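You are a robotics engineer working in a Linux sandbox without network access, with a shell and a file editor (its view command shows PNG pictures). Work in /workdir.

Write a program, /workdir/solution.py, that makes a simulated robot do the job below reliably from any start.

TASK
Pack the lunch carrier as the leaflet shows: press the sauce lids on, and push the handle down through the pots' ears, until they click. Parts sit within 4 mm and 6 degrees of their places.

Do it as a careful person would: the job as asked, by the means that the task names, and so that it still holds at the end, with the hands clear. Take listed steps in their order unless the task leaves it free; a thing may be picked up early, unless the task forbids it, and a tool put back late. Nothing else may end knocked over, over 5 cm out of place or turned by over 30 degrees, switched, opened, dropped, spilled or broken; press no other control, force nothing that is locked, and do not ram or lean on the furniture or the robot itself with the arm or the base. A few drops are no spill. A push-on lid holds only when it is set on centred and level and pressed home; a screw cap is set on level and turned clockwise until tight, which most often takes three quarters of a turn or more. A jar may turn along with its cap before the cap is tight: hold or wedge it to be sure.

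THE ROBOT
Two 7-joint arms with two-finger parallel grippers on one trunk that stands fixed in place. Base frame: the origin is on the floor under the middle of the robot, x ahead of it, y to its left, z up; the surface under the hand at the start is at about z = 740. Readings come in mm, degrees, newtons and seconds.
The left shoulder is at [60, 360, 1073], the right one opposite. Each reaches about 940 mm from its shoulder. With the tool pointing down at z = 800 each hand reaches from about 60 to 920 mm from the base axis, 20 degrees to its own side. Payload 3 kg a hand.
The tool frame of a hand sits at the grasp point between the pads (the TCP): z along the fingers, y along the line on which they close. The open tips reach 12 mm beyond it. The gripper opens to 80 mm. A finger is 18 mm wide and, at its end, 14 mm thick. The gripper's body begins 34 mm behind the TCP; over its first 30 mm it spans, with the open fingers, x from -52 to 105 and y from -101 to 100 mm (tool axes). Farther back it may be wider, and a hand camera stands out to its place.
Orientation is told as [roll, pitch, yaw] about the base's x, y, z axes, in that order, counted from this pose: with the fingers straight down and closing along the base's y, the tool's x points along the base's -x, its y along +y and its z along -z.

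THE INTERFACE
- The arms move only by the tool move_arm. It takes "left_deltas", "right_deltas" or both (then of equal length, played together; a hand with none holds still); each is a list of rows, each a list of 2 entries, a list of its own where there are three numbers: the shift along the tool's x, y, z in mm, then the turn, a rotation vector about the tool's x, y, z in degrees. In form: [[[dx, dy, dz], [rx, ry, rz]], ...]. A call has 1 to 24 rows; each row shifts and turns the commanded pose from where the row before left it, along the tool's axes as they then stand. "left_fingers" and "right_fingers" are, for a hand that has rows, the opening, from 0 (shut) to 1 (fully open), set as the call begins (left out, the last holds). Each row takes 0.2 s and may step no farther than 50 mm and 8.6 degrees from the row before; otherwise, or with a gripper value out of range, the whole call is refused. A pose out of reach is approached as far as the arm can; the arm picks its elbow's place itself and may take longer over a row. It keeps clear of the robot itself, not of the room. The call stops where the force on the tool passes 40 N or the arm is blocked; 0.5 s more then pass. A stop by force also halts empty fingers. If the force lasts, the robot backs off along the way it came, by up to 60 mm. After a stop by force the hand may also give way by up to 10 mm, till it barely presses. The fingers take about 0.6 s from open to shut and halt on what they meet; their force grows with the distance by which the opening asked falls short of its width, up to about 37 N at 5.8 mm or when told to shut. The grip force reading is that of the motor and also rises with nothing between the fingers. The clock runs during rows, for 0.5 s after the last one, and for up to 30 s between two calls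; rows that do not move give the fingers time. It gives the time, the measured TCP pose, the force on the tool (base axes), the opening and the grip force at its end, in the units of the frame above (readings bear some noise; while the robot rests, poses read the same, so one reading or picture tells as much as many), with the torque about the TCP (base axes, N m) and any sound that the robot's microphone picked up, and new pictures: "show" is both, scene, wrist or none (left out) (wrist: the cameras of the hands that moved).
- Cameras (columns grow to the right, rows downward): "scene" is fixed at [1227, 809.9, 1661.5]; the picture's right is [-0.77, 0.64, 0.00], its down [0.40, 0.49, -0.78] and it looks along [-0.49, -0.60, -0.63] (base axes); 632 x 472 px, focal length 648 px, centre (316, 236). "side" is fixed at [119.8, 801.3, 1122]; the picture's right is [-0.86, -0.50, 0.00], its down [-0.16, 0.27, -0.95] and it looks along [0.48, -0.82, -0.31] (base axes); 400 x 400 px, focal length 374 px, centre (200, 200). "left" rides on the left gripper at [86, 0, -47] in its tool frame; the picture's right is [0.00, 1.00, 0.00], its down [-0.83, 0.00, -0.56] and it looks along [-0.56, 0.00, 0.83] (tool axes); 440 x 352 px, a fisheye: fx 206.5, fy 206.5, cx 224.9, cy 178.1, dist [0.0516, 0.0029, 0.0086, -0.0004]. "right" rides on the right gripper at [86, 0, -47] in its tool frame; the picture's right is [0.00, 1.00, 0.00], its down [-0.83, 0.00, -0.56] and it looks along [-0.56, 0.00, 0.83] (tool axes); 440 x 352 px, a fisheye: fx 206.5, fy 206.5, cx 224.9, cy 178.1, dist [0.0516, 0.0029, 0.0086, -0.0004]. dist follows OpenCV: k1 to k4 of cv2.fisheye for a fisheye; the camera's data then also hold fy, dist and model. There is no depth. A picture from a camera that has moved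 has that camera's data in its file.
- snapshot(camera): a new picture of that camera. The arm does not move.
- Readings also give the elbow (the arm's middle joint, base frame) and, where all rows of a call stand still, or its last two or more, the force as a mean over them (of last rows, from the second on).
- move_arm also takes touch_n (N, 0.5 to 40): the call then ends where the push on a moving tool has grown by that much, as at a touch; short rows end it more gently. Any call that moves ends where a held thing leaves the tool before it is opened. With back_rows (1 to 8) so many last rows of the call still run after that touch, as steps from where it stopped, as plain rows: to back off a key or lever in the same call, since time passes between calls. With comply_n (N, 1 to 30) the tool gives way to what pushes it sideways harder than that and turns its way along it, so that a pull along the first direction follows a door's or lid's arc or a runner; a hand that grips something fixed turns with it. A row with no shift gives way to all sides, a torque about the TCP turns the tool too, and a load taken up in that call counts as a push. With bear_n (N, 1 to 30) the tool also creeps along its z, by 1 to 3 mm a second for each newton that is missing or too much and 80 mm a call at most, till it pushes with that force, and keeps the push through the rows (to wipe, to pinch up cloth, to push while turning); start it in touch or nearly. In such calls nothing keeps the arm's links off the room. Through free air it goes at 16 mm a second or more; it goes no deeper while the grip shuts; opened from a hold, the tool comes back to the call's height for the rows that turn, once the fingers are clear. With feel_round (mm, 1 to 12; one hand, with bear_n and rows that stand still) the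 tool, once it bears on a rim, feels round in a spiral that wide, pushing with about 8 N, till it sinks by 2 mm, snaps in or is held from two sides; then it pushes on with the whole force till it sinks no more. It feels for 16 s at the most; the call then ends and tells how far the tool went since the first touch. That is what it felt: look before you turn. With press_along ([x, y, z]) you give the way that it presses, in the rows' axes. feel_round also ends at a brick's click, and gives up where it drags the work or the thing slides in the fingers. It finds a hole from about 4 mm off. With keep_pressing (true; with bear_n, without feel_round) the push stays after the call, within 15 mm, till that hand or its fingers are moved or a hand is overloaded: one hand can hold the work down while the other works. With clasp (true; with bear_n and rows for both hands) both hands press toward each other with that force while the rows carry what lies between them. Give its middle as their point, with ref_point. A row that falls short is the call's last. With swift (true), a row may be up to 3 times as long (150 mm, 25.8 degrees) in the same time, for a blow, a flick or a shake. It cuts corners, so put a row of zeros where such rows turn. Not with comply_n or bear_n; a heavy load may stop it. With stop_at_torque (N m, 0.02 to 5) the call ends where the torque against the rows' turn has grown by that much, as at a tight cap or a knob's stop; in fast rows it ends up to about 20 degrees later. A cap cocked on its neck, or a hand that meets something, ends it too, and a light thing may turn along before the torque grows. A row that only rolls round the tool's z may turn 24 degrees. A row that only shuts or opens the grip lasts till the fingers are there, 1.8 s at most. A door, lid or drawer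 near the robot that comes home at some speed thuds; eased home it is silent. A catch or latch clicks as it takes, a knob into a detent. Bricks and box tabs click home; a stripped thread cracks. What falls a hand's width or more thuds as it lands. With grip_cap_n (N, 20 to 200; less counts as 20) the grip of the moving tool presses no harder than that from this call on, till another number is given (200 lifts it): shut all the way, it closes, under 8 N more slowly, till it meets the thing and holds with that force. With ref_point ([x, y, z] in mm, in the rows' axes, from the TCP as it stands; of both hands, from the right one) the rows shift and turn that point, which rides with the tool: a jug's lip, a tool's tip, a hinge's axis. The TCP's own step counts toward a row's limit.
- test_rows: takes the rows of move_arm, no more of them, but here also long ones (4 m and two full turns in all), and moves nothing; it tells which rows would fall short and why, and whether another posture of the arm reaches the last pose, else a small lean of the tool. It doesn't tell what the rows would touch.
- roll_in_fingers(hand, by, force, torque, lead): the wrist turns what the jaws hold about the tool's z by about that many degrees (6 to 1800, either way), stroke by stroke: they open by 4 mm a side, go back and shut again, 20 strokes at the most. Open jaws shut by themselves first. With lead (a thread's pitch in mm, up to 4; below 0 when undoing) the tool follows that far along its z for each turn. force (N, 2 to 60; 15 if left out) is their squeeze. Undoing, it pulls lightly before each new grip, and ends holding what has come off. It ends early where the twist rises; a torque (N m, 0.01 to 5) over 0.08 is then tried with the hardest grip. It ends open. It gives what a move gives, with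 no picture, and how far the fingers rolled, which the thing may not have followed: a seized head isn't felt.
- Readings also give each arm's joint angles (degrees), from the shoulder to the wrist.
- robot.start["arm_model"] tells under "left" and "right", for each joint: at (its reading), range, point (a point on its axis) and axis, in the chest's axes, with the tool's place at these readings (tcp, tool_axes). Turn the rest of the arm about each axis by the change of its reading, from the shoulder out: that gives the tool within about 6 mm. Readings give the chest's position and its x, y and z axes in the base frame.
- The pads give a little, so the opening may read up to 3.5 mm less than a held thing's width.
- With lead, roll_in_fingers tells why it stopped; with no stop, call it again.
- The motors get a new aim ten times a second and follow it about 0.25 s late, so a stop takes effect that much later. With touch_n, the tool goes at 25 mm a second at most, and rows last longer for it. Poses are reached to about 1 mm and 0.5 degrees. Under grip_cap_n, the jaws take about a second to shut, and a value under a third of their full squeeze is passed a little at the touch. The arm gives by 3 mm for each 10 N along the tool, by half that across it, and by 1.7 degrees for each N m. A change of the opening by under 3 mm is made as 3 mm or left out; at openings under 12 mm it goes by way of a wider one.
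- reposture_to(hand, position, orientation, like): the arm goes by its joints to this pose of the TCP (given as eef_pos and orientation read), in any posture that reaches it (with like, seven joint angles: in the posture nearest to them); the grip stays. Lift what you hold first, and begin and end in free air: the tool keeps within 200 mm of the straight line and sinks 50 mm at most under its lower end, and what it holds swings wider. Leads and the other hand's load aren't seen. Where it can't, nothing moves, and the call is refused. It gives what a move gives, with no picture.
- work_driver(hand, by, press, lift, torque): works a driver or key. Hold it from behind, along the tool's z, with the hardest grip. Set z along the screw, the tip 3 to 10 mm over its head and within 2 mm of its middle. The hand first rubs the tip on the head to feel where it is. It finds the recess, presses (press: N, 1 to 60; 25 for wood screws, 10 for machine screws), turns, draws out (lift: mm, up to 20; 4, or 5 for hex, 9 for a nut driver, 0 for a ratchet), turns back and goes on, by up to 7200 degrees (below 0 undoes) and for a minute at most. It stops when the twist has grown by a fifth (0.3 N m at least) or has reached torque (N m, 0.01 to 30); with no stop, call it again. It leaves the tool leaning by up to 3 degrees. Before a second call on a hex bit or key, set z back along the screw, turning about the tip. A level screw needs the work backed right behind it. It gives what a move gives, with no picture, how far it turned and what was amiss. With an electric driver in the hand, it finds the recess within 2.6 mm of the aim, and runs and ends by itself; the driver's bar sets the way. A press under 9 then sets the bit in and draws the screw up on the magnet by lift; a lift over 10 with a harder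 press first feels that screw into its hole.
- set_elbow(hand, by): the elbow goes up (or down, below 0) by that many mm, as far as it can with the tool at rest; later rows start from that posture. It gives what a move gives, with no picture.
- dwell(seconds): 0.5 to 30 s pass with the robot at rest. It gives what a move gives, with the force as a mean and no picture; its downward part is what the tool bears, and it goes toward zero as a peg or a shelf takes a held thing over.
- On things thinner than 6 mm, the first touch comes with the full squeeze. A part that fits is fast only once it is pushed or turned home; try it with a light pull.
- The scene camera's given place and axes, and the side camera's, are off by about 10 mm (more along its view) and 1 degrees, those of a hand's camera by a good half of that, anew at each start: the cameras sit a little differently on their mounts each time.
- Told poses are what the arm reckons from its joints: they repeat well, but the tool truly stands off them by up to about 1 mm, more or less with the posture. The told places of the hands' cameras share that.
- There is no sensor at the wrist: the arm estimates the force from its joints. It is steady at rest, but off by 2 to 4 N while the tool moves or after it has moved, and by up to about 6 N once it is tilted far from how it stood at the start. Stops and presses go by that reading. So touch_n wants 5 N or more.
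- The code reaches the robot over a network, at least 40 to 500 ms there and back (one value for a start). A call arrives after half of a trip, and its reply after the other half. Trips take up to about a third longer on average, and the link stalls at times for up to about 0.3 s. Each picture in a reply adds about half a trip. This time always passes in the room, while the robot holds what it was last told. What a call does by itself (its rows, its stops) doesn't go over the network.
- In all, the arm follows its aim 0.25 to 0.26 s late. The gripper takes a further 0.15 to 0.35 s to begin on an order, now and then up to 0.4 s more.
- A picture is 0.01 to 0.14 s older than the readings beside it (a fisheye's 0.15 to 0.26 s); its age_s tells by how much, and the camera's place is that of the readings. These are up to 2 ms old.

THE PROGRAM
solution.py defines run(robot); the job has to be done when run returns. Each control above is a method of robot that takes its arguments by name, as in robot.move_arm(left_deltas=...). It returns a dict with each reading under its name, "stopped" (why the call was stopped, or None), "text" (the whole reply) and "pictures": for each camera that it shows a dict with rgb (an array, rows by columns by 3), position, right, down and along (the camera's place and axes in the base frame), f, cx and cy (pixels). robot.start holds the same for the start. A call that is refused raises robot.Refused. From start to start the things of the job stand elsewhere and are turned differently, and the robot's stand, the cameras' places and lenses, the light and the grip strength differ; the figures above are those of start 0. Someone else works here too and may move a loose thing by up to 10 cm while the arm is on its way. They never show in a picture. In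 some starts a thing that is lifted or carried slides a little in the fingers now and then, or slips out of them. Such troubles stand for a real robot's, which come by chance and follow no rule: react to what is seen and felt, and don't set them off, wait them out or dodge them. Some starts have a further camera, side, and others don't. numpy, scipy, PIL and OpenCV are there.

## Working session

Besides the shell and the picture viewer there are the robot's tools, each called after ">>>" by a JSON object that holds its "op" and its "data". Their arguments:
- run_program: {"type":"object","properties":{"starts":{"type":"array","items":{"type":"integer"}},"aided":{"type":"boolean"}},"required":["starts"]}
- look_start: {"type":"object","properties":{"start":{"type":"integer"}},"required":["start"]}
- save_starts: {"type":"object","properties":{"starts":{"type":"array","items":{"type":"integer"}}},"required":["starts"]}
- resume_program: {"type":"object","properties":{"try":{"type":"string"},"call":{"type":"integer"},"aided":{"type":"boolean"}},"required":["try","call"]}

Start 0 reads:
t: 0.0
left_eef_pos: [553.6, 300.9, 1013.7]
left_orientation: [0.0, 0.0, 0.0]
left_force: [0.0, 0.0, 0.0]
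left_torque: [0.0, 0.0, 0.0]
left_finger_gap: 79.9
left_grasp_force: 0.1
left_joint angles: [3.9, -4.6, 2.8, 133.0, 0.3, 51.6, 6.6]
left_elbow: [116.0, 352.1, 1394.9]
right_eef_pos: [606.2, -212.4, 1035.1]
right_orientation: [0.0, -0.1, 0.1]
right_force: [0.0, 0.0, 0.0]
right_torque: [0.0, 0.0, 0.0]
right_finger_gap: 79.9
right_grasp_force: 0.1
right_joint angles: [10.1, 5.1, 5.1, 117.7, -0.6, 57.2, 15.5]
right_elbow: [167.0, -333.0, 1380.0]
chest position: [-0.2, 0.0, 1072.8]
chest axes: [[1.0, 0.0, 0.0], [0.0, 1.0, 0.0], [0.0, 0.0, 1.0]]
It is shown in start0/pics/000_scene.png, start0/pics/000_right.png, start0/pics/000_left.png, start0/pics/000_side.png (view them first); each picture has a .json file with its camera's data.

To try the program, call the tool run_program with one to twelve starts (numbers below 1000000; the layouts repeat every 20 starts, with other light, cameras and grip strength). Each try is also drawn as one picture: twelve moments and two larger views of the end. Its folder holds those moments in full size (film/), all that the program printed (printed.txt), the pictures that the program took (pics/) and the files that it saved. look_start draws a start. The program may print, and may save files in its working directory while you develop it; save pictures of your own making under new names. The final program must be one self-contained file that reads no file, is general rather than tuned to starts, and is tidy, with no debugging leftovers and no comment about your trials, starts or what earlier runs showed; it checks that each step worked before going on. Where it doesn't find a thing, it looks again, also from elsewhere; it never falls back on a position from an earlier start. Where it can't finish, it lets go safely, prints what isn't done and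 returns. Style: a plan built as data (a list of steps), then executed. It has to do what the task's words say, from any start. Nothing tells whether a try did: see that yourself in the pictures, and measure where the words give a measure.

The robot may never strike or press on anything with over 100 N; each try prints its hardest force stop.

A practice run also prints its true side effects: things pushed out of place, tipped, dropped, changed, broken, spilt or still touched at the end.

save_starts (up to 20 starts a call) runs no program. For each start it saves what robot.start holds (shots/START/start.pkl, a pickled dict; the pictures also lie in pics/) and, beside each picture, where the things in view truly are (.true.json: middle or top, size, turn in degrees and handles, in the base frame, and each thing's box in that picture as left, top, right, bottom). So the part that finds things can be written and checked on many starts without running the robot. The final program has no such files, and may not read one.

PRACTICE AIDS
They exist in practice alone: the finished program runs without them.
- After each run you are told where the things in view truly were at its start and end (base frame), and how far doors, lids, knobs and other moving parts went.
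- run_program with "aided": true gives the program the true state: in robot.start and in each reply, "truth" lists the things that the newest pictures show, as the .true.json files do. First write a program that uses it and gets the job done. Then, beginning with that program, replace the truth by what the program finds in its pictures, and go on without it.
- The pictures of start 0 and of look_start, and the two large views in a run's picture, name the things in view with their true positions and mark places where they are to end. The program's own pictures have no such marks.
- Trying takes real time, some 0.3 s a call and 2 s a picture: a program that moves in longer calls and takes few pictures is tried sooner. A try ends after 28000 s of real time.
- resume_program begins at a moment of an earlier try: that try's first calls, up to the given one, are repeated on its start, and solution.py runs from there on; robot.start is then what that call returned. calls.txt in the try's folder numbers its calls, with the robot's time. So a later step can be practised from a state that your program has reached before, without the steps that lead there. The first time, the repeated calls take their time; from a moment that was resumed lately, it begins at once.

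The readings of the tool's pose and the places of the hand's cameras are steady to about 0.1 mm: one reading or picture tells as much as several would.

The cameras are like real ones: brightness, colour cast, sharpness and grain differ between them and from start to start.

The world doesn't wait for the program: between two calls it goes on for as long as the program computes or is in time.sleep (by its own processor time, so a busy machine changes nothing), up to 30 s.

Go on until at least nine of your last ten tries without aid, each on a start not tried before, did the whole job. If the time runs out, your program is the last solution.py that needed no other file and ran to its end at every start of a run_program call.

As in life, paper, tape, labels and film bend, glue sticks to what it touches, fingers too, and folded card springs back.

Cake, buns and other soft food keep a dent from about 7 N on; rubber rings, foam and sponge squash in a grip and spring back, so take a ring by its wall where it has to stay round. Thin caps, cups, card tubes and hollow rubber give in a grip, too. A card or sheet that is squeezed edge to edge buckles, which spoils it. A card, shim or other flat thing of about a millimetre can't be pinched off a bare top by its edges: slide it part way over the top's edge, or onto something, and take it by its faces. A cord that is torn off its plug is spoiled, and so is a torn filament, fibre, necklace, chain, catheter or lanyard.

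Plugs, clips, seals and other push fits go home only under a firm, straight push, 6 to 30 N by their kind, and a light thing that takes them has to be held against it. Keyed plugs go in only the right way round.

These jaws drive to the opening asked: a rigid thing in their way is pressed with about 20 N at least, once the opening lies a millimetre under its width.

```bash
cd /workdir; ls -laR . | head -50; cat start0/pics/*.json
```

```text
.:
total 16
drwxr-xr-x  4 agent agent 4096 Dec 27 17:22 .
drwxr-xr-x 22 root  root  4096 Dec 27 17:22 ..
drwxr-xr-x  2 agent agent 4096 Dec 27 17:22 pics
drwxr-xr-x  3 agent agent 4096 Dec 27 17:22 start0

./pics:
total 8
drwxr-xr-x 2 agent agent 4096 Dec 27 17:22 .
drwxr-xr-x 4 agent agent 4096 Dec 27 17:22 ..

./start0:
total 12
drwxr-xr-x 3 agent agent 4096 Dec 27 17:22 .
drwxr-xr-x 4 agent agent 4096 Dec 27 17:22 ..
drwxr-xr-x 2 agent agent 4096 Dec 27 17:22 pics

./start0/pics:
total 1292
drwxr-xr-x 2 agent agent   4096 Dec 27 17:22 .
drwxr-xr-x 3 agent agent   4096 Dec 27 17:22 ..
-rw-r--r-- 1 agent agent    271 Jan  1  1970 000_left.json
-rw-r--r-- 1 agent agent 265845 Jan  1  1970 000_left.png
-rw-r--r-- 1 agent agent    271 Jan  1  1970 000_right.json
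-rw-r--r-- 1 agent agent 244743 Jan  1  1970 000_right.png
-rw-r--r-- 1 agent agent    197 Jan  1  1970 000_scene.json
-rw-r--r-- 1 agent agent 477864 Jan  1  1970 000_scene.png
-rw-r--r-- 1 agent agent    197 Jan  1  1970 000_side.json
-rw-r--r-- 1 agent agent 304706 Jan  1  1970 000_side.png
{"position": [466.9, 301.7, 1061.4], "right": [0.0013, 1.0, -0.0006], "down": [0.8266, -0.0007, 0.5628], "along": [0.5628, -0.0012, -0.8266], "f": 206.5, "cx": 224.9, "cy": 178.1, "fy": 206.5, "dist": [0.0516, 0.0029, 0.0086, -0.0004], "model": "fisheye", "age_s": 0.239}{"position": [519.7, -212.4, 1082.2], "right": [-0.0002, 1.0, -0.0005], "down": [0.8262, 0.0004, 0.5634], "along": [0.5634, -0.0004, -0.8262], "f": 206.5, "cx": 224.9, "cy": 178.1, "fy": 206.5, "dist": [0.0516, 0.0029, 0.0086, -0.0004], "model": "fisheye", "age_s": 0.24}{"position": [1227.0, 809.9, 1661.5], "right": [-0.7721, 0.6355, 0.0], "down": [0.4013, 0.4876, -0.7754], "along": [-0.4927, -0.5987, -0.6315], "f": 648.4, "cx": 316.0, "cy": 236.0, "age_s": 0.044}{"position": [119.8, 801.3, 1122.0], "right": [-0.8642, -0.5032, 0.0], "down": [-0.1574, 0.2703, -0.9498], "along": [0.4779, -0.8208, -0.3127], "f": 374.0, "cx": 200.0, "cy": 200.0, "age_s": 0.022}
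```

View /workdir/start0/pics/000_scene.png

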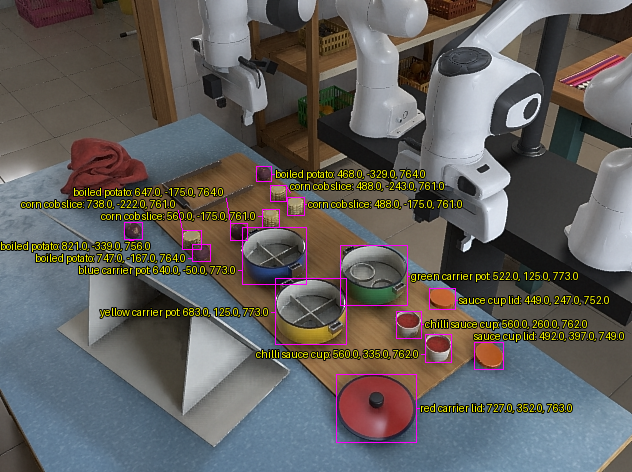

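View /workdir/start0/pics/000_right.png

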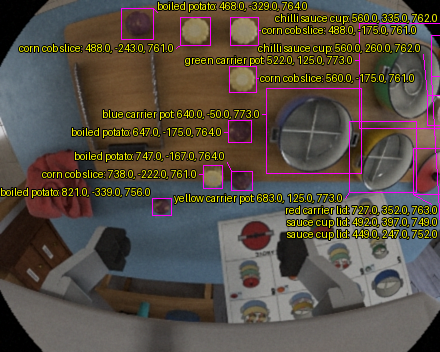

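View /workdir/start0/pics/000_left.png

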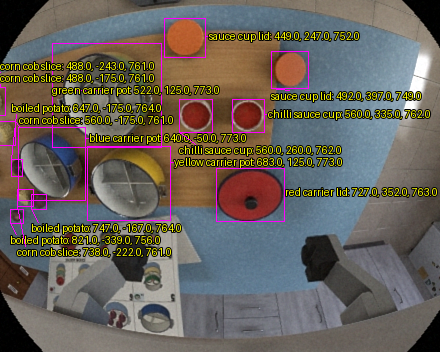

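View /workdir/start0/pics/000_side.png

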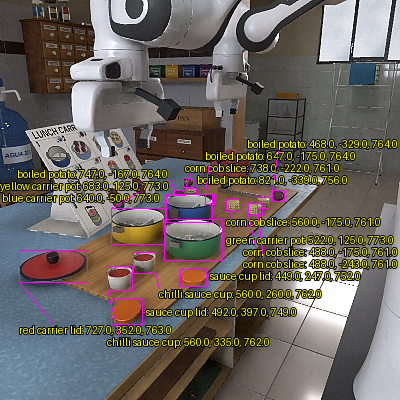

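>>> {"op": "save_starts", "data": {"starts": [0,1,2,3,4,5,6,7,8,9,10,11,12,13,14,15,16,17,18,19]}}

```text
shots/0: start.pkl, pics/000_scene.true.json, pics/000_right.true.json, pics/000_left.true.json, pics/000_side.true.json
shots/1: start.pkl, pics/000_scene.true.json, pics/000_right.true.json, pics/000_left.true.json, pics/000_side.true.json
shots/2: start.pkl, pics/000_scene.true.json, pics/000_right.true.json, pics/000_left.true.json, pics/000_side.true.json
shots/3: start.pkl, pics/000_scene.true.json, pics/000_right.true.json, pics/000_left.true.json, pics/000_side.true.json
shots/4: start.pkl, pics/000_scene.true.json, pics/000_right.true.json, pics/000_left.true.json, pics/000_side.true.json
shots/5: start.pkl, pics/000_scene.true.json, pics/000_right.true.json, pics/000_left.true.json, pics/000_side.true.json
shots/6: start.pkl, pics/000_scene.true.json, pics/000_right.true.json, pics/000_left.true.json, pics/000_side.true.json
shots/7: start.pkl, pics/000_scene.true.json, pics/000_right.true.json, pics/000_left.true.json, pics/000_side.true.json
shots/8: start.pkl, pics/000_scene.true.json, pics/000_right.true.json, pics/000_left.true.json, pics/000_side.true.json
shots/9: start.pkl, pics/000_scene.true.json, pics/000_right.true.json, pics/000_left.true.json, pics/000_side.true.json
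shots/10: start.pkl, pics/000_scene.true.json, pics/000_right.true.json, pics/000_left.true.json, pics/000_side.true.json
shots/11: start.pkl, pics/000_scene.true.json, pics/000_right.true.json, pics/000_left.true.json, pics/000_side.true.json
shots/12: start.pkl, pics/000_scene.true.json, pics/000_right.true.json, pics/000_left.true.json, pics/000_side.true.json
shots/13: start.pkl, pics/000_scene.true.json, pics/000_right.true.json, pics/000_left.true.json, pics/000_side.true.json
shots/14: start.pkl, pics/000_scene.true.json, pics/000_right.true.json, pics/000_left.true.json, pics/000_side.true.json
shots/15: start.pkl, pics/000_scene.true.json, pics/000_right.true.json, pics/000_left.true.json, pics/000_side.true.json
shots/16: start.pkl, pics/000_scene.true.json, pics/000_right.true.json, pics/000_left.true.json, pics/000_side.true.json
shots/17: start.pkl, pics/000_scene.true.json, pics/000_right.true.json, pics/000_left.true.json, pics/000_side.true.json
shots/18: start.pkl, pics/000_scene.true.json, pics/000_right.true.json, pics/000_left.true.json, pics/000_side.true.json
shots/19: start.pkl, pics/000_scene.true.json, pics/000_right.true.json, pics/000_left.true.json, pics/000_side.true.json
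```

```bash
cd /workdir; ls -R shots | head -40; ls pics | head; nproc; free -g; python3 -V; python3 -c "import cv2, scipy, numpy; print(cv2.__version__, scipy.__version__, numpy.__version__)"; pip list 2>/dev/null
```

```text
shots:
0
1
10
11
12
13
14
15
16
17
18
19
2
3
4
5
6
7
8
9

shots/0:
pics
start.pkl

shots/0/pics:
000_left.json
000_left.png
000_left.true.json
000_right.json
000_right.png
000_right.true.json
000_scene.json
000_scene.png
000_scene.true.json
000_side.json
000_side.png
000_side.true.json

2
               total        used        free      shared  buff/cache   available
Mem:               3           0           3           0           0           3
Swap:              0           0           0
Python 3.13.15
4.12.0 1.16.1 2.3.5
```

```bash
cd /workdir; cat shots/0/pics/000_scene.true.json; echo; python3 -c "
import pickle
s=pickle.load(open('shots/0/start.pkl','rb'))
for k,v in s.items():
    if k!='pictures': print(k, v)
for k,v in s['pictures'].items():
    print(k, {a:(b if a!='rgb' else b.shape) for a,b in v.items()})
"
```

```text
{"time_s": 0.0, "things": [{"name": "blue carrier pot", "centre": [640.0, -50.0, 773.0], "size": [158.0, 132.0, 50.0], "yaw": -90.0, "tilt": 0, "foot_top_z": [748.0, 798.0], "box": [242, 227, 306, 284]}, {"name": "yellow carrier pot", "centre": [683.0, 125.0, 773.0], "size": [158.0, 132.0, 50.0], "yaw": -90.0, "tilt": 0, "foot_top_z": [748.0, 798.0], "box": [275, 278, 346, 344]}, {"name": "green carrier pot", "centre": [522.0, 125.0, 773.0], "size": [158.0, 132.0, 50.0], "yaw": -90.0, "tilt": 0, "foot_top_z": [748.0, 798.0], "box": [340, 245, 407, 305]}, {"name": "red carrier lid", "centre": [727.0, 352.0, 763.0], "size": [132.0, 132.0, 31.0], "yaw": 135.0, "tilt": 0, "foot_top_z": [748.0, 779.0], "box": [336, 374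, 416, 442]}, {"name": "boiled potato", "centre": [747.0, -167.0, 764.0], "size": [38.0, 39.0, 33.0], "yaw": 87.0, "tilt": 0, "foot_top_z": [748.0, 781.0], "box": [192, 244, 210, 261]}, {"name": "corn cob slice", "centre": [560.0, -175.0, 761.0], "size": [38.0, 38.0, 26.0], "yaw": -90.0, "tilt": 0, "foot_top_z": [748.0, 774.0], "box": [262, 209, 279, 227]}, {"name": "boiled potato", "centre": [821.0, -339.0, 756.0], "size": [38.0, 39.0, 33.0], "yaw": 177.0, "tilt": 180, "foot_top_z": [740.0, 773.0], "box": [124, 222, 142, 239]}, {"name": "corn cob slice", "centre": [738.0, -222.0, 761.0], "size": [38.0, 38.0, 26.0], "yaw": 3.0, "tilt": 0, "foot_top_z": [748.0, 774.0], "box": [182, 230, 201, 249]}, {"name": "boiled potato", "centre": [647.0, -175.0, 764.0], "size": [38.0, 39.0, 33.0], "yaw": 10.0, "tilt": 0, "foot_top_z": [748.0, 781.0], "box": [230, 223, 247, 240]}, {"name": "corn cob slice", "centre": [488.0, -175.0, 761.0], "size": [38.0, 38.0, 26.0], "yaw": -90.0, "tilt": 0, "foot_top_z": [748.0, 774.0], "box": [287, 197, 304, 215]}, {"name": "boiled potato", "centre": [468.0, -329.0, 764.0], "size": [38.0, 39.0, 33.0], "yaw": 87.0, "tilt": 0, "foot_top_z": [748.0, 781.0], "box": [256, 166, 271, 181]}, {"name": "corn cob slice", "centre": [488.0, -243.0, 761.0], "size": [38.0, 38.0, 26.0], "yaw": -90.0, "tilt": 0, "foot_top_z": [748.0, 774.0], "box": [270, 185, 286, 201]}, {"name": "chilli sauce cup", "centre": [560.0, 335.0, 762.0], "size": [46.0, 46.0, 28.0], "yaw": -90.0, "tilt": 0, "foot_top_z": [748.0, 776.0], "box": [425, 334, 451, 362]}, {"name": "chilli sauce cup", "centre": [560.0, 260.0, 762.0], "size": [46.0, 46.0, 28.0], "yaw": -90.0, "tilt": 0, "foot_top_z": [748.0, 776.0], "box": [396, 311, 421, 338]}, {"name": "sauce cup lid", "centre": [492.0, 397.0, 749.0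], "size": [51.0, 51.0, 9.0], "yaw": 92.0, "tilt": 10, "foot_top_z": [740.0, 758.0], "box": [474, 342, 503, 369]}, {"name": "sauce cup lid", "centre": [449.0, 247.0, 752.0], "size": [51.0, 51.0, 9.0], "yaw": -78.0, "tilt": 0, "foot_top_z": [748.0, 757.0], "box": [429, 288, 455, 309]}]}
stopped None
text t: 0.0
left_eef_pos: [553.6, 300.9, 1013.7]
left_orientation: [0.0, 0.0, 0.0]
left_force: [0.0, 0.0, 0.0]
left_torque: [0.0, 0.0, 0.0]
left_finger_gap: 79.9
left_grasp_force: 0.1
left_joint angles: [3.9, -4.6, 2.8, 133.0, 0.3, 51.6, 6.6]
left_elbow: [116.0, 352.1, 1394.9]
right_eef_pos: [606.2, -212.4, 1035.1]
right_orientation: [0.0, -0.1, 0.1]
right_force: [0.0, 0.0, 0.0]
right_torque: [0.0, 0.0, 0.0]
right_finger_gap: 79.9
right_grasp_force: 0.1
right_joint angles: [10.1, 5.1, 5.1, 117.7, -0.6, 57.2, 15.5]
right_elbow: [167.0, -333.0, 1380.0]
chest position: [-0.2, 0.0, 1072.8]
chest axes: [[1.0, 0.0, 0.0], [0.0, 1.0, 0.0], [0.0, 0.0, 1.0]]
t 0.0
left_eef_pos [553.6, 300.9, 1013.7]
left_orientation [0.0, 0.0, 0.0]
left_force [0.0, 0.0, 0.0]
left_torque [0.0, 0.0, 0.0]
left_finger_gap 79.9
left_grasp_force 0.1
left_joint angles [3.9, -4.6, 2.8, 133.0, 0.3, 51.6, 6.6]
left_elbow [116.0, 352.1, 1394.9]
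right_eef_pos [606.2, -212.4, 1035.1]
right_orientation [0.0, -0.1, 0.1]
right_force [0.0, 0.0, 0.0]
right_torque [0.0, 0.0, 0.0]
right_finger_gap 79.9
right_grasp_force 0.1
right_joint angles [10.1, 5.1, 5.1, 117.7, -0.6, 57.2, 15.5]
right_elbow [167.0, -333.0, 1380.0]
chest position [-0.2, 0.0, 1072.8]
chest axes [[1.0, 0.0, 0.0], [0.0, 1.0, 0.0], [0.0, 0.0, 1.0]]
arm_model {'left': {'at': [3.92, -4.6, 2.85, 133.0, 0.3, 51.59, 6.57], 'range': [[-164.0, 164.0], [-99.0, 99.0], [-164.0, 164.0], [6.0, 174.0], [-164.0, 164.0], [-33.0, 179.0], [-209.0, 119.0]], 'point': [[60.0, 360.0, 0.0], [60.0, 360.0, 0.0], [34.7, 361.7, 315.0], [116.4, 352.0, 321.6], [466.2, 311.2, 147.7], [466.2, 311.2, 147.7], [553.6, 301.1, 40.7]], 'axis': [[0.0, 0.0, -1.0], [0.0684, 0.9977, 0.0], [0.0801, -0.0055, -0.9968], [0.1178, 0.993, 0.004], [-0.7785, 0.0898, 0.6212], [0.1146, 0.9934, -0.0001], [-0.0002, 0.0001, 1.0]], 'slides': [False, False, False, False, False, False, False], 'tcp': [553.6, 301.1, -59.3], 'tool_axes': [[-1.0, 0.0002, -0.0002], [0.0002, 1.0, -0.0001], [0.0002, -0.0001, -1.0]]}, 'right': {'at': [10.11, 5.08, 5.15, 117.69, -0.56, 57.2, 15.47], 'range': [[-164.0, 164.0], [-99.0, 99.0], [-164.0, 164.0], [6.0, 174.0], [-164.0, 164.0], [-33.0, 179.0], [-209.0, 119.0]], 'point': [[60.0, -360.0, 0.0], [60.0, -360.0, 0.0], [87.5, -355.1, 314.8], [166.8, -333.4, 307.5], [521.2, -235.8, 169.2], [521.2, -235.8, 169.2], [606.1, -212.2, 62.3]], 'axis': [[0.0, 0.0, 1.0], [-0.1756, 0.9845, 0.0], [0.0871, 0.0155, 0.9961], [-0.2628, 0.9648, 0.0079], [0.8104, 0.2252, -0.5409], [-0.2679, 0.9634, -0.0003], [0.001, 0.0, -1.0]], 'slides': [False, False, False, False, False, False, False], 'tcp': [606.2, -212.2, -37.7], 'tool_axes': [[-1.0, -0.0012, -0.001], [-0.0012, 1.0, 0.0], [0.001, 0.0, -1.0]]}}
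scene {'position': array([1227. ,  809.9, 1661.5]), 'right': array([-0.7721,  0.6355,  0.    ]), 'down': array([ 0.4013,  0.4876, -0.7754]), 'along': array([-0.4927, -0.5987, -0.6315]), 'f': 648.4, 'cx': 316.0, 'cy': 236.0, 'age_s': 0.044, 'rgb': (472, 632, 3)}
right {'position': array([ 519.7, -212.4, 1082.2]), 'right': array([-2.e-04,  1.e+00, -5.e-04]), 'down': array([8.262e-01, 4.000e-04, 5.634e-01]), 'along': array([ 5.634e-01, -4.000e-04, -8.262e-01]), 'f': 206.5, 'cx': 224.9, 'cy': 178.1, 'fy': 206.5, 'dist': array([ 0.0516,  0.0029,  0.0086, -0.0004]), 'model': 'fisheye', 'age_s': 0.24, 'rgb': (352, 440, 3)}
left {'position': array([ 466.9,  301.7, 1061.4]), 'right': array([ 1.3e-03,  1.0e+00, -6.0e-04]), 'down': array([ 8.266e-01, -7.000e-04,  5.628e-01]), 'along': array([ 0.5628, -0.0012, -0.8266]), 'f': 206.5, 'cx': 224.9, 'cy': 178.1, 'fy': 206.5, 'dist': array([ 0.0516,  0.0029,  0.0086, -0.0004]), 'model': 'fisheye', 'age_s': 0.239, 'rgb': (352, 440, 3)}
side {'position': array([ 119.8,  801.3, 1122. ]), 'right': array([-0.8642, -0.5032,  0.    ]), 'down': array([-0.1574,  0.2703, -0.9498]), 'along': array([ 0.4779, -0.8208, -0.3127]), 'f': 374.0, 'cx': 200.0, 'cy': 200.0, 'age_s': 0.022, 'rgb': (400, 400, 3)}
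```

```bash
cd /workdir; mkdir -p v; python3 -c "
import cv2, numpy as np
for cam in ['scene','left','right','side']:
    im=cv2.imread(f'shots/0/pics/000_{cam}.png')
    cv2.imwrite(f'v/s0_{cam}.png', cv2.resize(im,None,fx=2.5,fy=2.5,interpolation=cv2.INTER_CUBIC))
"
```

```text
(no output)
```

View /workdir/v/s0_scene.png

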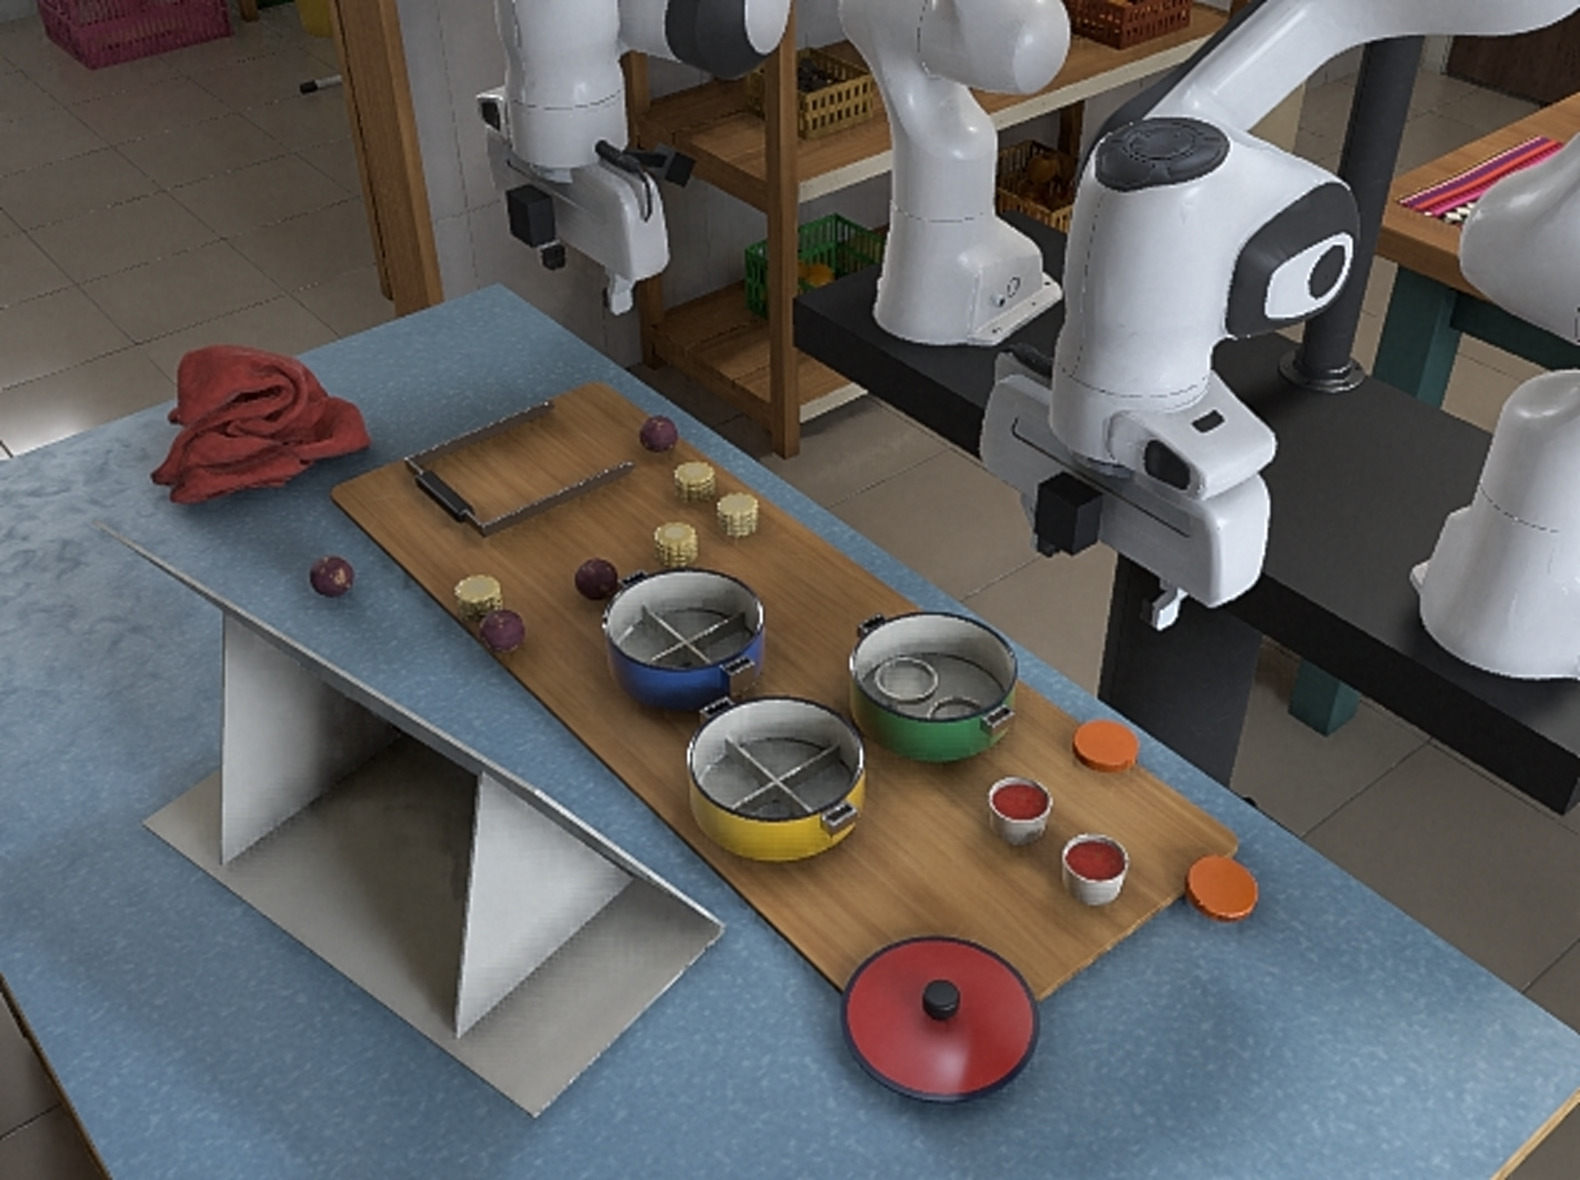

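View /workdir/v/s0_right.png

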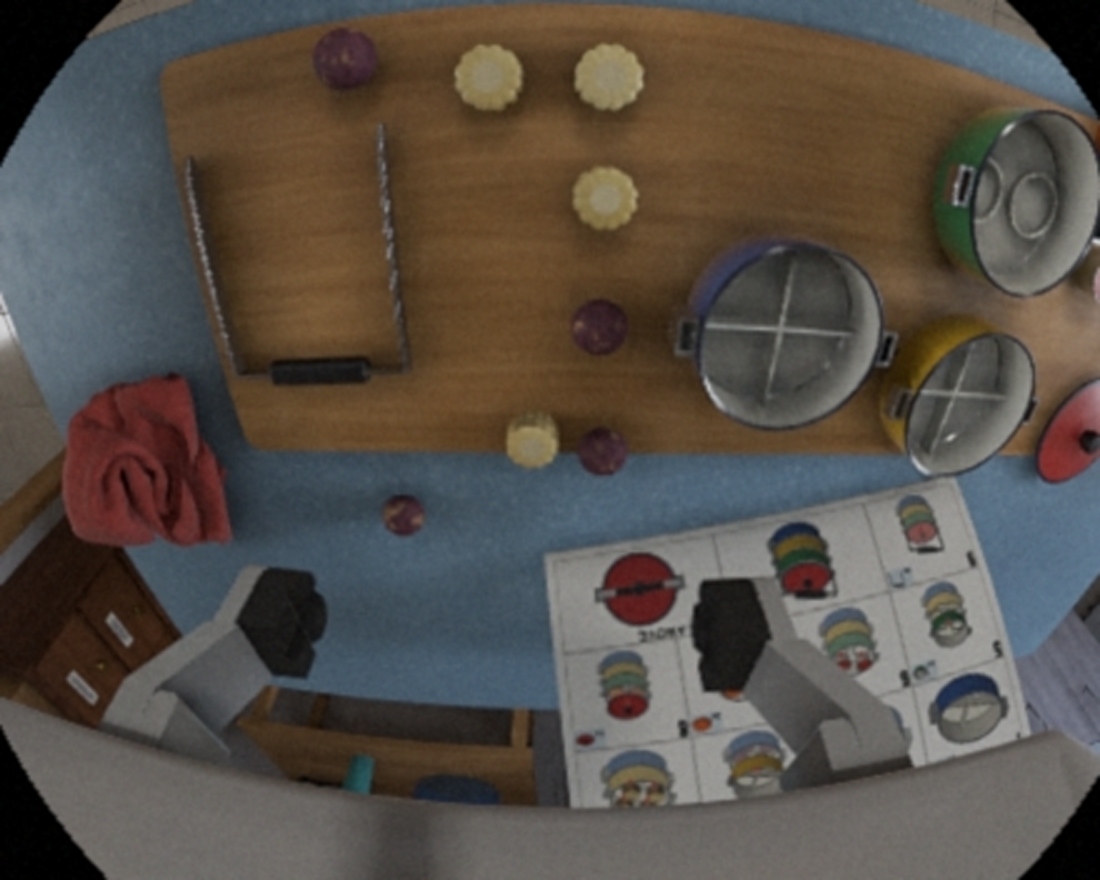

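View /workdir/v/s0_left.png

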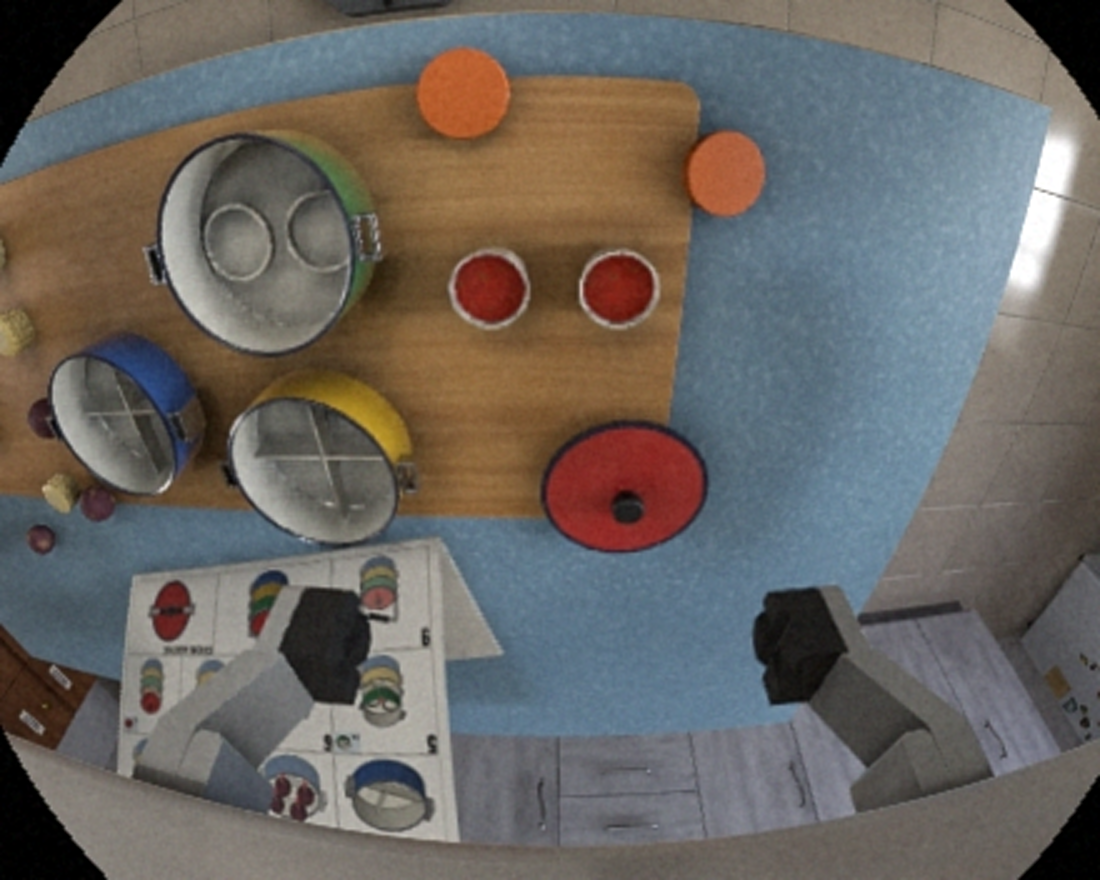

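```bash
cd /workdir; python3 -c "
import cv2, numpy as np
for g in range(4):
    ims=[]
    for s in range(g*6,g*6+6):
        if s<20:
            im=cv2.imread(f'shots/{s}/pics/000_scene.png')
            im=cv2.resize(im,(632,472))
            cv2.putText(im,str(s),(10,30),0,1,(0,255,255),2)
        else: im=np.zeros((472,632,3),np.uint8)
        ims.append(im)
    cv2.imwrite(f'v/scenes{g}.png', np.vstack([np.hstack(ims[:3]),np.hstack(ims[3:])]))
"
python3 -c "
import json,glob,pickle
for s in range(20):
    th={}
    for f in glob.glob(f'/workdir/shots/{s}/pics/*.true.json'):
        for t in json.load(open(f))['things']:
            th[(t['name'],tuple(t['centre']))]=t
    st=pickle.load(open(f'/workdir/shots/{s}/start.pkl','rb'))
    print('---',s, st['left_eef_pos'], st['right_eef_pos'], st['chest position'], list(st['pictures']))
    for k in sorted(th):
        t=th[k]; print('  ',t['name'],t['centre'],t['size'],t['yaw'],t['tilt'],t['foot_top_z'])
" > v/truth.txt; head -90 v/truth.txt
```

```text
--- 0 [553.6, 300.9, 1013.7] [606.2, -212.4, 1035.1] [-0.2, 0.0, 1072.8] ['scene', 'right', 'left', 'side']
   blue carrier pot [640.0, -50.0, 773.0] [158.0, 132.0, 50.0] -90.0 0 [748.0, 798.0]
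   boiled potato [468.0, -329.0, 764.0] [38.0, 39.0, 33.0] 87.0 0 [748.0, 781.0]
   boiled potato [647.0, -175.0, 764.0] [38.0, 39.0, 33.0] 10.0 0 [748.0, 781.0]
   boiled potato [747.0, -167.0, 764.0] [38.0, 39.0, 33.0] 87.0 0 [748.0, 781.0]
   boiled potato [821.0, -339.0, 756.0] [38.0, 39.0, 33.0] 177.0 180 [740.0, 773.0]
   chilli sauce cup [560.0, 260.0, 762.0] [46.0, 46.0, 28.0] -90.0 0 [748.0, 776.0]
   chilli sauce cup [560.0, 335.0, 762.0] [46.0, 46.0, 28.0] -90.0 0 [748.0, 776.0]
   corn cob slice [488.0, -243.0, 761.0] [38.0, 38.0, 26.0] -90.0 0 [748.0, 774.0]
   corn cob slice [488.0, -175.0, 761.0] [38.0, 38.0, 26.0] -90.0 0 [748.0, 774.0]
   corn cob slice [560.0, -175.0, 761.0] [38.0, 38.0, 26.0] -90.0 0 [748.0, 774.0]
   corn cob slice [738.0, -222.0, 761.0] [38.0, 38.0, 26.0] 3.0 0 [748.0, 774.0]
   green carrier pot [522.0, 125.0, 773.0] [158.0, 132.0, 50.0] -90.0 0 [748.0, 798.0]
   red carrier lid [727.0, 352.0, 763.0] [132.0, 132.0, 31.0] 135.0 0 [748.0, 779.0]
   sauce cup lid [449.0, 247.0, 752.0] [51.0, 51.0, 9.0] -78.0 0 [748.0, 757.0]
   sauce cup lid [492.0, 397.0, 749.0] [51.0, 51.0, 9.0] 92.0 10 [740.0, 758.0]
   yellow carrier pot [683.0, 125.0, 773.0] [158.0, 132.0, 50.0] -90.0 0 [748.0, 798.0]
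--- 1 [557.1, 334.1, 1032.0] [514.1, -159.6, 1100.1] [-0.0, -0.0, 1073.0] ['scene', 'right', 'left', 'side']
   blue carrier pot [640.0, -100.0, 773.0] [158.0, 132.0, 50.0] -90.0 0 [748.0, 798.0]
   boiled potato [646.0, -292.0, 764.0] [38.0, 39.0, 33.0] 60.0 0 [748.0, 781.0]
   boiled potato [647.0, -225.0, 764.0] [38.0, 39.0, 33.0] 10.0 0 [748.0, 781.0]
   boiled potato [718.0, -293.0, 764.0] [38.0, 39.0, 33.0] -40.0 0 [748.0, 781.0]
   boiled potato [816.0, -444.0, 756.0] [38.0, 39.0, 33.0] -4.0 180 [740.0, 773.0]
   chilli sauce cup [526.0, 343.0, 759.0] [46.0, 46.0, 28.0] -164.0 15 [738.0, 780.0]
   chilli sauce cup [560.0, 210.0, 762.0] [46.0, 46.0, 28.0] -90.0 0 [748.0, 776.0]
   corn cob slice [491.0, -324.0, 761.0] [38.0, 38.0, 26.0] 170.0 0 [748.0, 774.0]
   corn cob slice [499.0, -195.0, 761.0] [38.0, 38.0, 26.0] 29.0 0 [748.0, 774.0]
   corn cob slice [550.0, -280.0, 761.0] [38.0, 38.0, 26.0] 88.0 0 [748.0, 774.0]
   corn cob slice [779.0, -367.0, 753.0] [38.0, 38.0, 26.0] -13.0 0 [740.0, 766.0]
   green carrier pot [469.0, 10.0, 773.0] [158.0, 132.0, 50.0] 89.0 0 [748.0, 798.0]
   red carrier lid [751.0, 260.0, 763.0] [132.0, 132.0, 31.0] 180.0 0 [748.0, 779.0]
   sauce cup lid [447.0, 331.0, 749.0] [51.0, 51.0, 9.0] -49.0 11 [740.0, 759.0]
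   sauce cup lid [629.0, 331.0, 752.0] [51.0, 51.0, 9.0] 11.0 17 [739.0, 765.0]
   yellow carrier pot [683.0, 75.0, 773.0] [158.0, 132.0, 50.0] -90.0 0 [748.0, 798.0]
--- 2 [490.2, 198.2, 1008.5] [673.5, -158.6, 1063.9] [-0.0, 0.1, 1072.9] ['scene', 'right', 'left', 'side']
   blue carrier pot [678.0, -46.0, 773.0] [158.0, 132.0, 50.0] 178.0 0 [748.0, 798.0]
   boiled potato [528.0, -55.0, 764.0] [38.0, 39.0, 33.0] -2.0 0 [748.0, 781.0]
   boiled potato [536.0, -275.0, 764.0] [38.0, 39.0, 33.0] 166.0 0 [748.0, 781.0]
   boiled potato [717.0, -245.0, 764.0] [38.0, 39.0, 33.0] -40.0 0 [748.0, 781.0]
   boiled potato [818.0, -301.0, 756.0] [38.0, 39.0, 33.0] -87.0 0 [740.0, 773.0]
   chilli sauce cup [549.0, 268.0, 762.0] [46.0, 46.0, 28.0] 86.0 0 [748.0, 776.0]
   chilli sauce cup [560.0, 334.0, 762.0] [46.0, 46.0, 28.0] -90.0 0 [748.0, 776.0]
   corn cob slice [481.0, -220.0, 761.0] [38.0, 38.0, 26.0] 91.0 0 [748.0, 774.0]
   corn cob slice [633.0, -279.0, 761.0] [38.0, 38.0, 26.0] 178.0 0 [748.0, 774.0]
   corn cob slice [647.0, -204.0, 761.0] [38.0, 38.0, 26.0] 160.0 0 [748.0, 774.0]
   corn cob slice [763.0, -373.0, 759.0] [38.0, 38.0, 26.0] 21.0 29 [736.0, 782.0]
   green carrier pot [521.0, 124.0, 773.0] [158.0, 132.0, 50.0] -90.0 0 [748.0, 798.0]
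   red carrier lid [752.0, 321.0, 763.0] [132.0, 132.0, 31.0] 107.0 0 [748.0, 779.0]
   sauce cup lid [456.0, 371.0, 751.0] [51.0, 51.0, 9.0] 2.0 14 [738.0, 764.0]
   sauce cup lid [464.0, 242.0, 752.0] [51.0, 51.0, 9.0] -178.0 0 [748.0, 757.0]
   yellow carrier pot [682.0, 124.0, 773.0] [158.0, 132.0, 50.0] -90.0 0 [748.0, 798.0]
--- 3 [642.4, 239.8, 995.8] [623.2, -174.7, 1024.7] [-0.2, 0.1, 1073.1] ['scene', 'right', 'left', 'side']
   blue carrier pot [640.0, -100.0, 773.0] [158.0, 132.0, 50.0] -90.0 0 [748.0, 798.0]
   boiled potato [647.0, -225.0, 764.0] [38.0, 39.0, 33.0] 10.0 0 [748.0, 781.0]
   boiled potato [718.0, -293.0, 764.0] [38.0, 39.0, 33.0] -40.0 0 [748.0, 781.0]
   boiled potato [718.0, -226.0, 764.0] [38.0, 39.0, 33.0] -90.0 0 [748.0, 781.0]
   boiled potato [805.0, -379.0, 756.0] [38.0, 39.0, 33.0] 154.0 0 [740.0, 773.0]
   chilli sauce cup [458.0, 344.0, 758.0] [46.0, 46.0, 28.0] 43.0 14 [737.0, 780.0]
   chilli sauce cup [556.0, 272.0, 762.0] [46.0, 46.0, 28.0] -28.0 0 [748.0, 776.0]
   corn cob slice [488.0, -225.0, 761.0] [38.0, 38.0, 26.0] -90.0 0 [748.0, 774.0]
   corn cob slice [555.0, -312.0, 761.0] [38.0, 38.0, 26.0] -27.0 0 [748.0, 774.0]
   corn cob slice [560.0, -225.0, 761.0] [38.0, 38.0, 26.0] -90.0 0 [748.0, 774.0]
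   corn cob slice [649.0, -302.0, 761.0] [38.0, 38.0, 26.0] -10.0 0 [748.0, 774.0]
   green carrier pot [470.0, -44.0, 773.0] [158.0, 132.0, 50.0] -69.0 0 [748.0, 798.0]
   red carrier lid [748.0, 314.0, 763.0] [132.0, 132.0, 31.0] 178.0 0 [748.0, 779.0]
   sauce cup lid [485.0, 210.0, 752.0] [51.0, 51.0, 9.0] -90.0 0 [748.0, 757.0]
   sauce cup lid [521.0, 103.0, 752.0] [51.0, 51.0, 9.0] 145.0 0 [748.0, 757.0]
   yellow carrier pot [683.0, 75.0, 773.0] [158.0, 132.0, 50.0] -90.0 0 [748.0, 798.0]
--- 4 [551.1, 183.9, 1067.0] [627.2, -291.9, 1080.9] [0.0, -0.0, 1072.9] ['scene', 'right', 'left', 'side']
   blue carrier pot [640.0, -150.0, 773.0] [158.0, 132.0, 50.0] -90.0 0 [748.0, 798.0]
   boiled potato [647.0, -275.0, 764.0] [38.0, 39.0, 33.0] 10.0 0 [748.0, 781.0]
   boiled potato [706.0, -362.0, 764.0] [38.0, 39.0, 33.0] -116.0 0 [748.0, 781.0]
   boiled potato [718.0, -276.0, 764.0] [38.0, 39.0, 33.0] -90.0 0 [748.0, 781.0]
   boiled potato [779.0, -449.0, 756.0] [38.0, 39.0, 33.0] 172.0 0 [740.0, 773.0]
   chilli sauce cup [560.0, 160.0, 762.0] [46.0, 46.0, 28.0] -90.0 0 [748.0, 776.0]
   chilli sauce cup [560.0, 235.0, 762.0] [46.0, 46.0, 28.0] -90.0 0 [748.0, 776.0]
   corn cob slice [472.0, -399.0, 761.0] [38.0, 38.0, 26.0] -17.0 0 [748.0, 774.0]
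   corn cob slice [475.0, -253.0, 761.0] [38.0, 38.0, 26.0] 77.0 0 [748.0, 774.0]
   corn cob slice [559.0, -323.0, 761.0] [38.0, 38.0, 26.0] 151.0 0 [748.0, 774.0]
   corn cob slice [640.0, -358.0, 761.0] [38.0, 38.0, 26.0] -59.0 0 [748.0, 774.0]
   green carrier pot [486.0, -11.0, 773.0] [158.0, 132.0, 50.0] 92.0 0 [748.0, 798.0]
   red carrier lid [699.0, 295.0, 762.0] [132.0, 132.0, 31.0] 2.0 6 [739.0, 784.0]
   sauce cup lid [480.0, 275.0, 752.0] [51.0, 51.0, 9.0] -134.0 0 [748.0, 757.0]
   sauce cup lid [485.0, 160.0, 752.0] [51.0, 51.0, 9.0] -90.0 0 [748.0, 757.0]
   yellow carrier pot [683.0, 25.0, 773.0] [158.0, 132.0, 50.0] -90.0 0 [748.0, 798.0]
--- 5 [519.4, 147.1, 1096.7] [525.4, -278.6, 1007.0] [-0.1, -0.1, 1073.1] ['scene', 'right', 'left', 'side']
   blue carrier pot [640.0, -150.0, 773.0] [158.0, 132.0, 50.0] -90.0 0 [748.0, 798.0]
   boiled potato [565.0, -332.0, 764.0] [38.0, 39.0, 33.0] 88.0 0 [748.0, 781.0]
   boiled potato [647.0, -275.0, 764.0] [38.0, 39.0, 33.0] 10.0 0 [748.0, 781.0]
   boiled potato [718.0, -344.0, 764.0] [38.0, 39.0, 33.0] -40.0 0 [748.0, 781.0]
```

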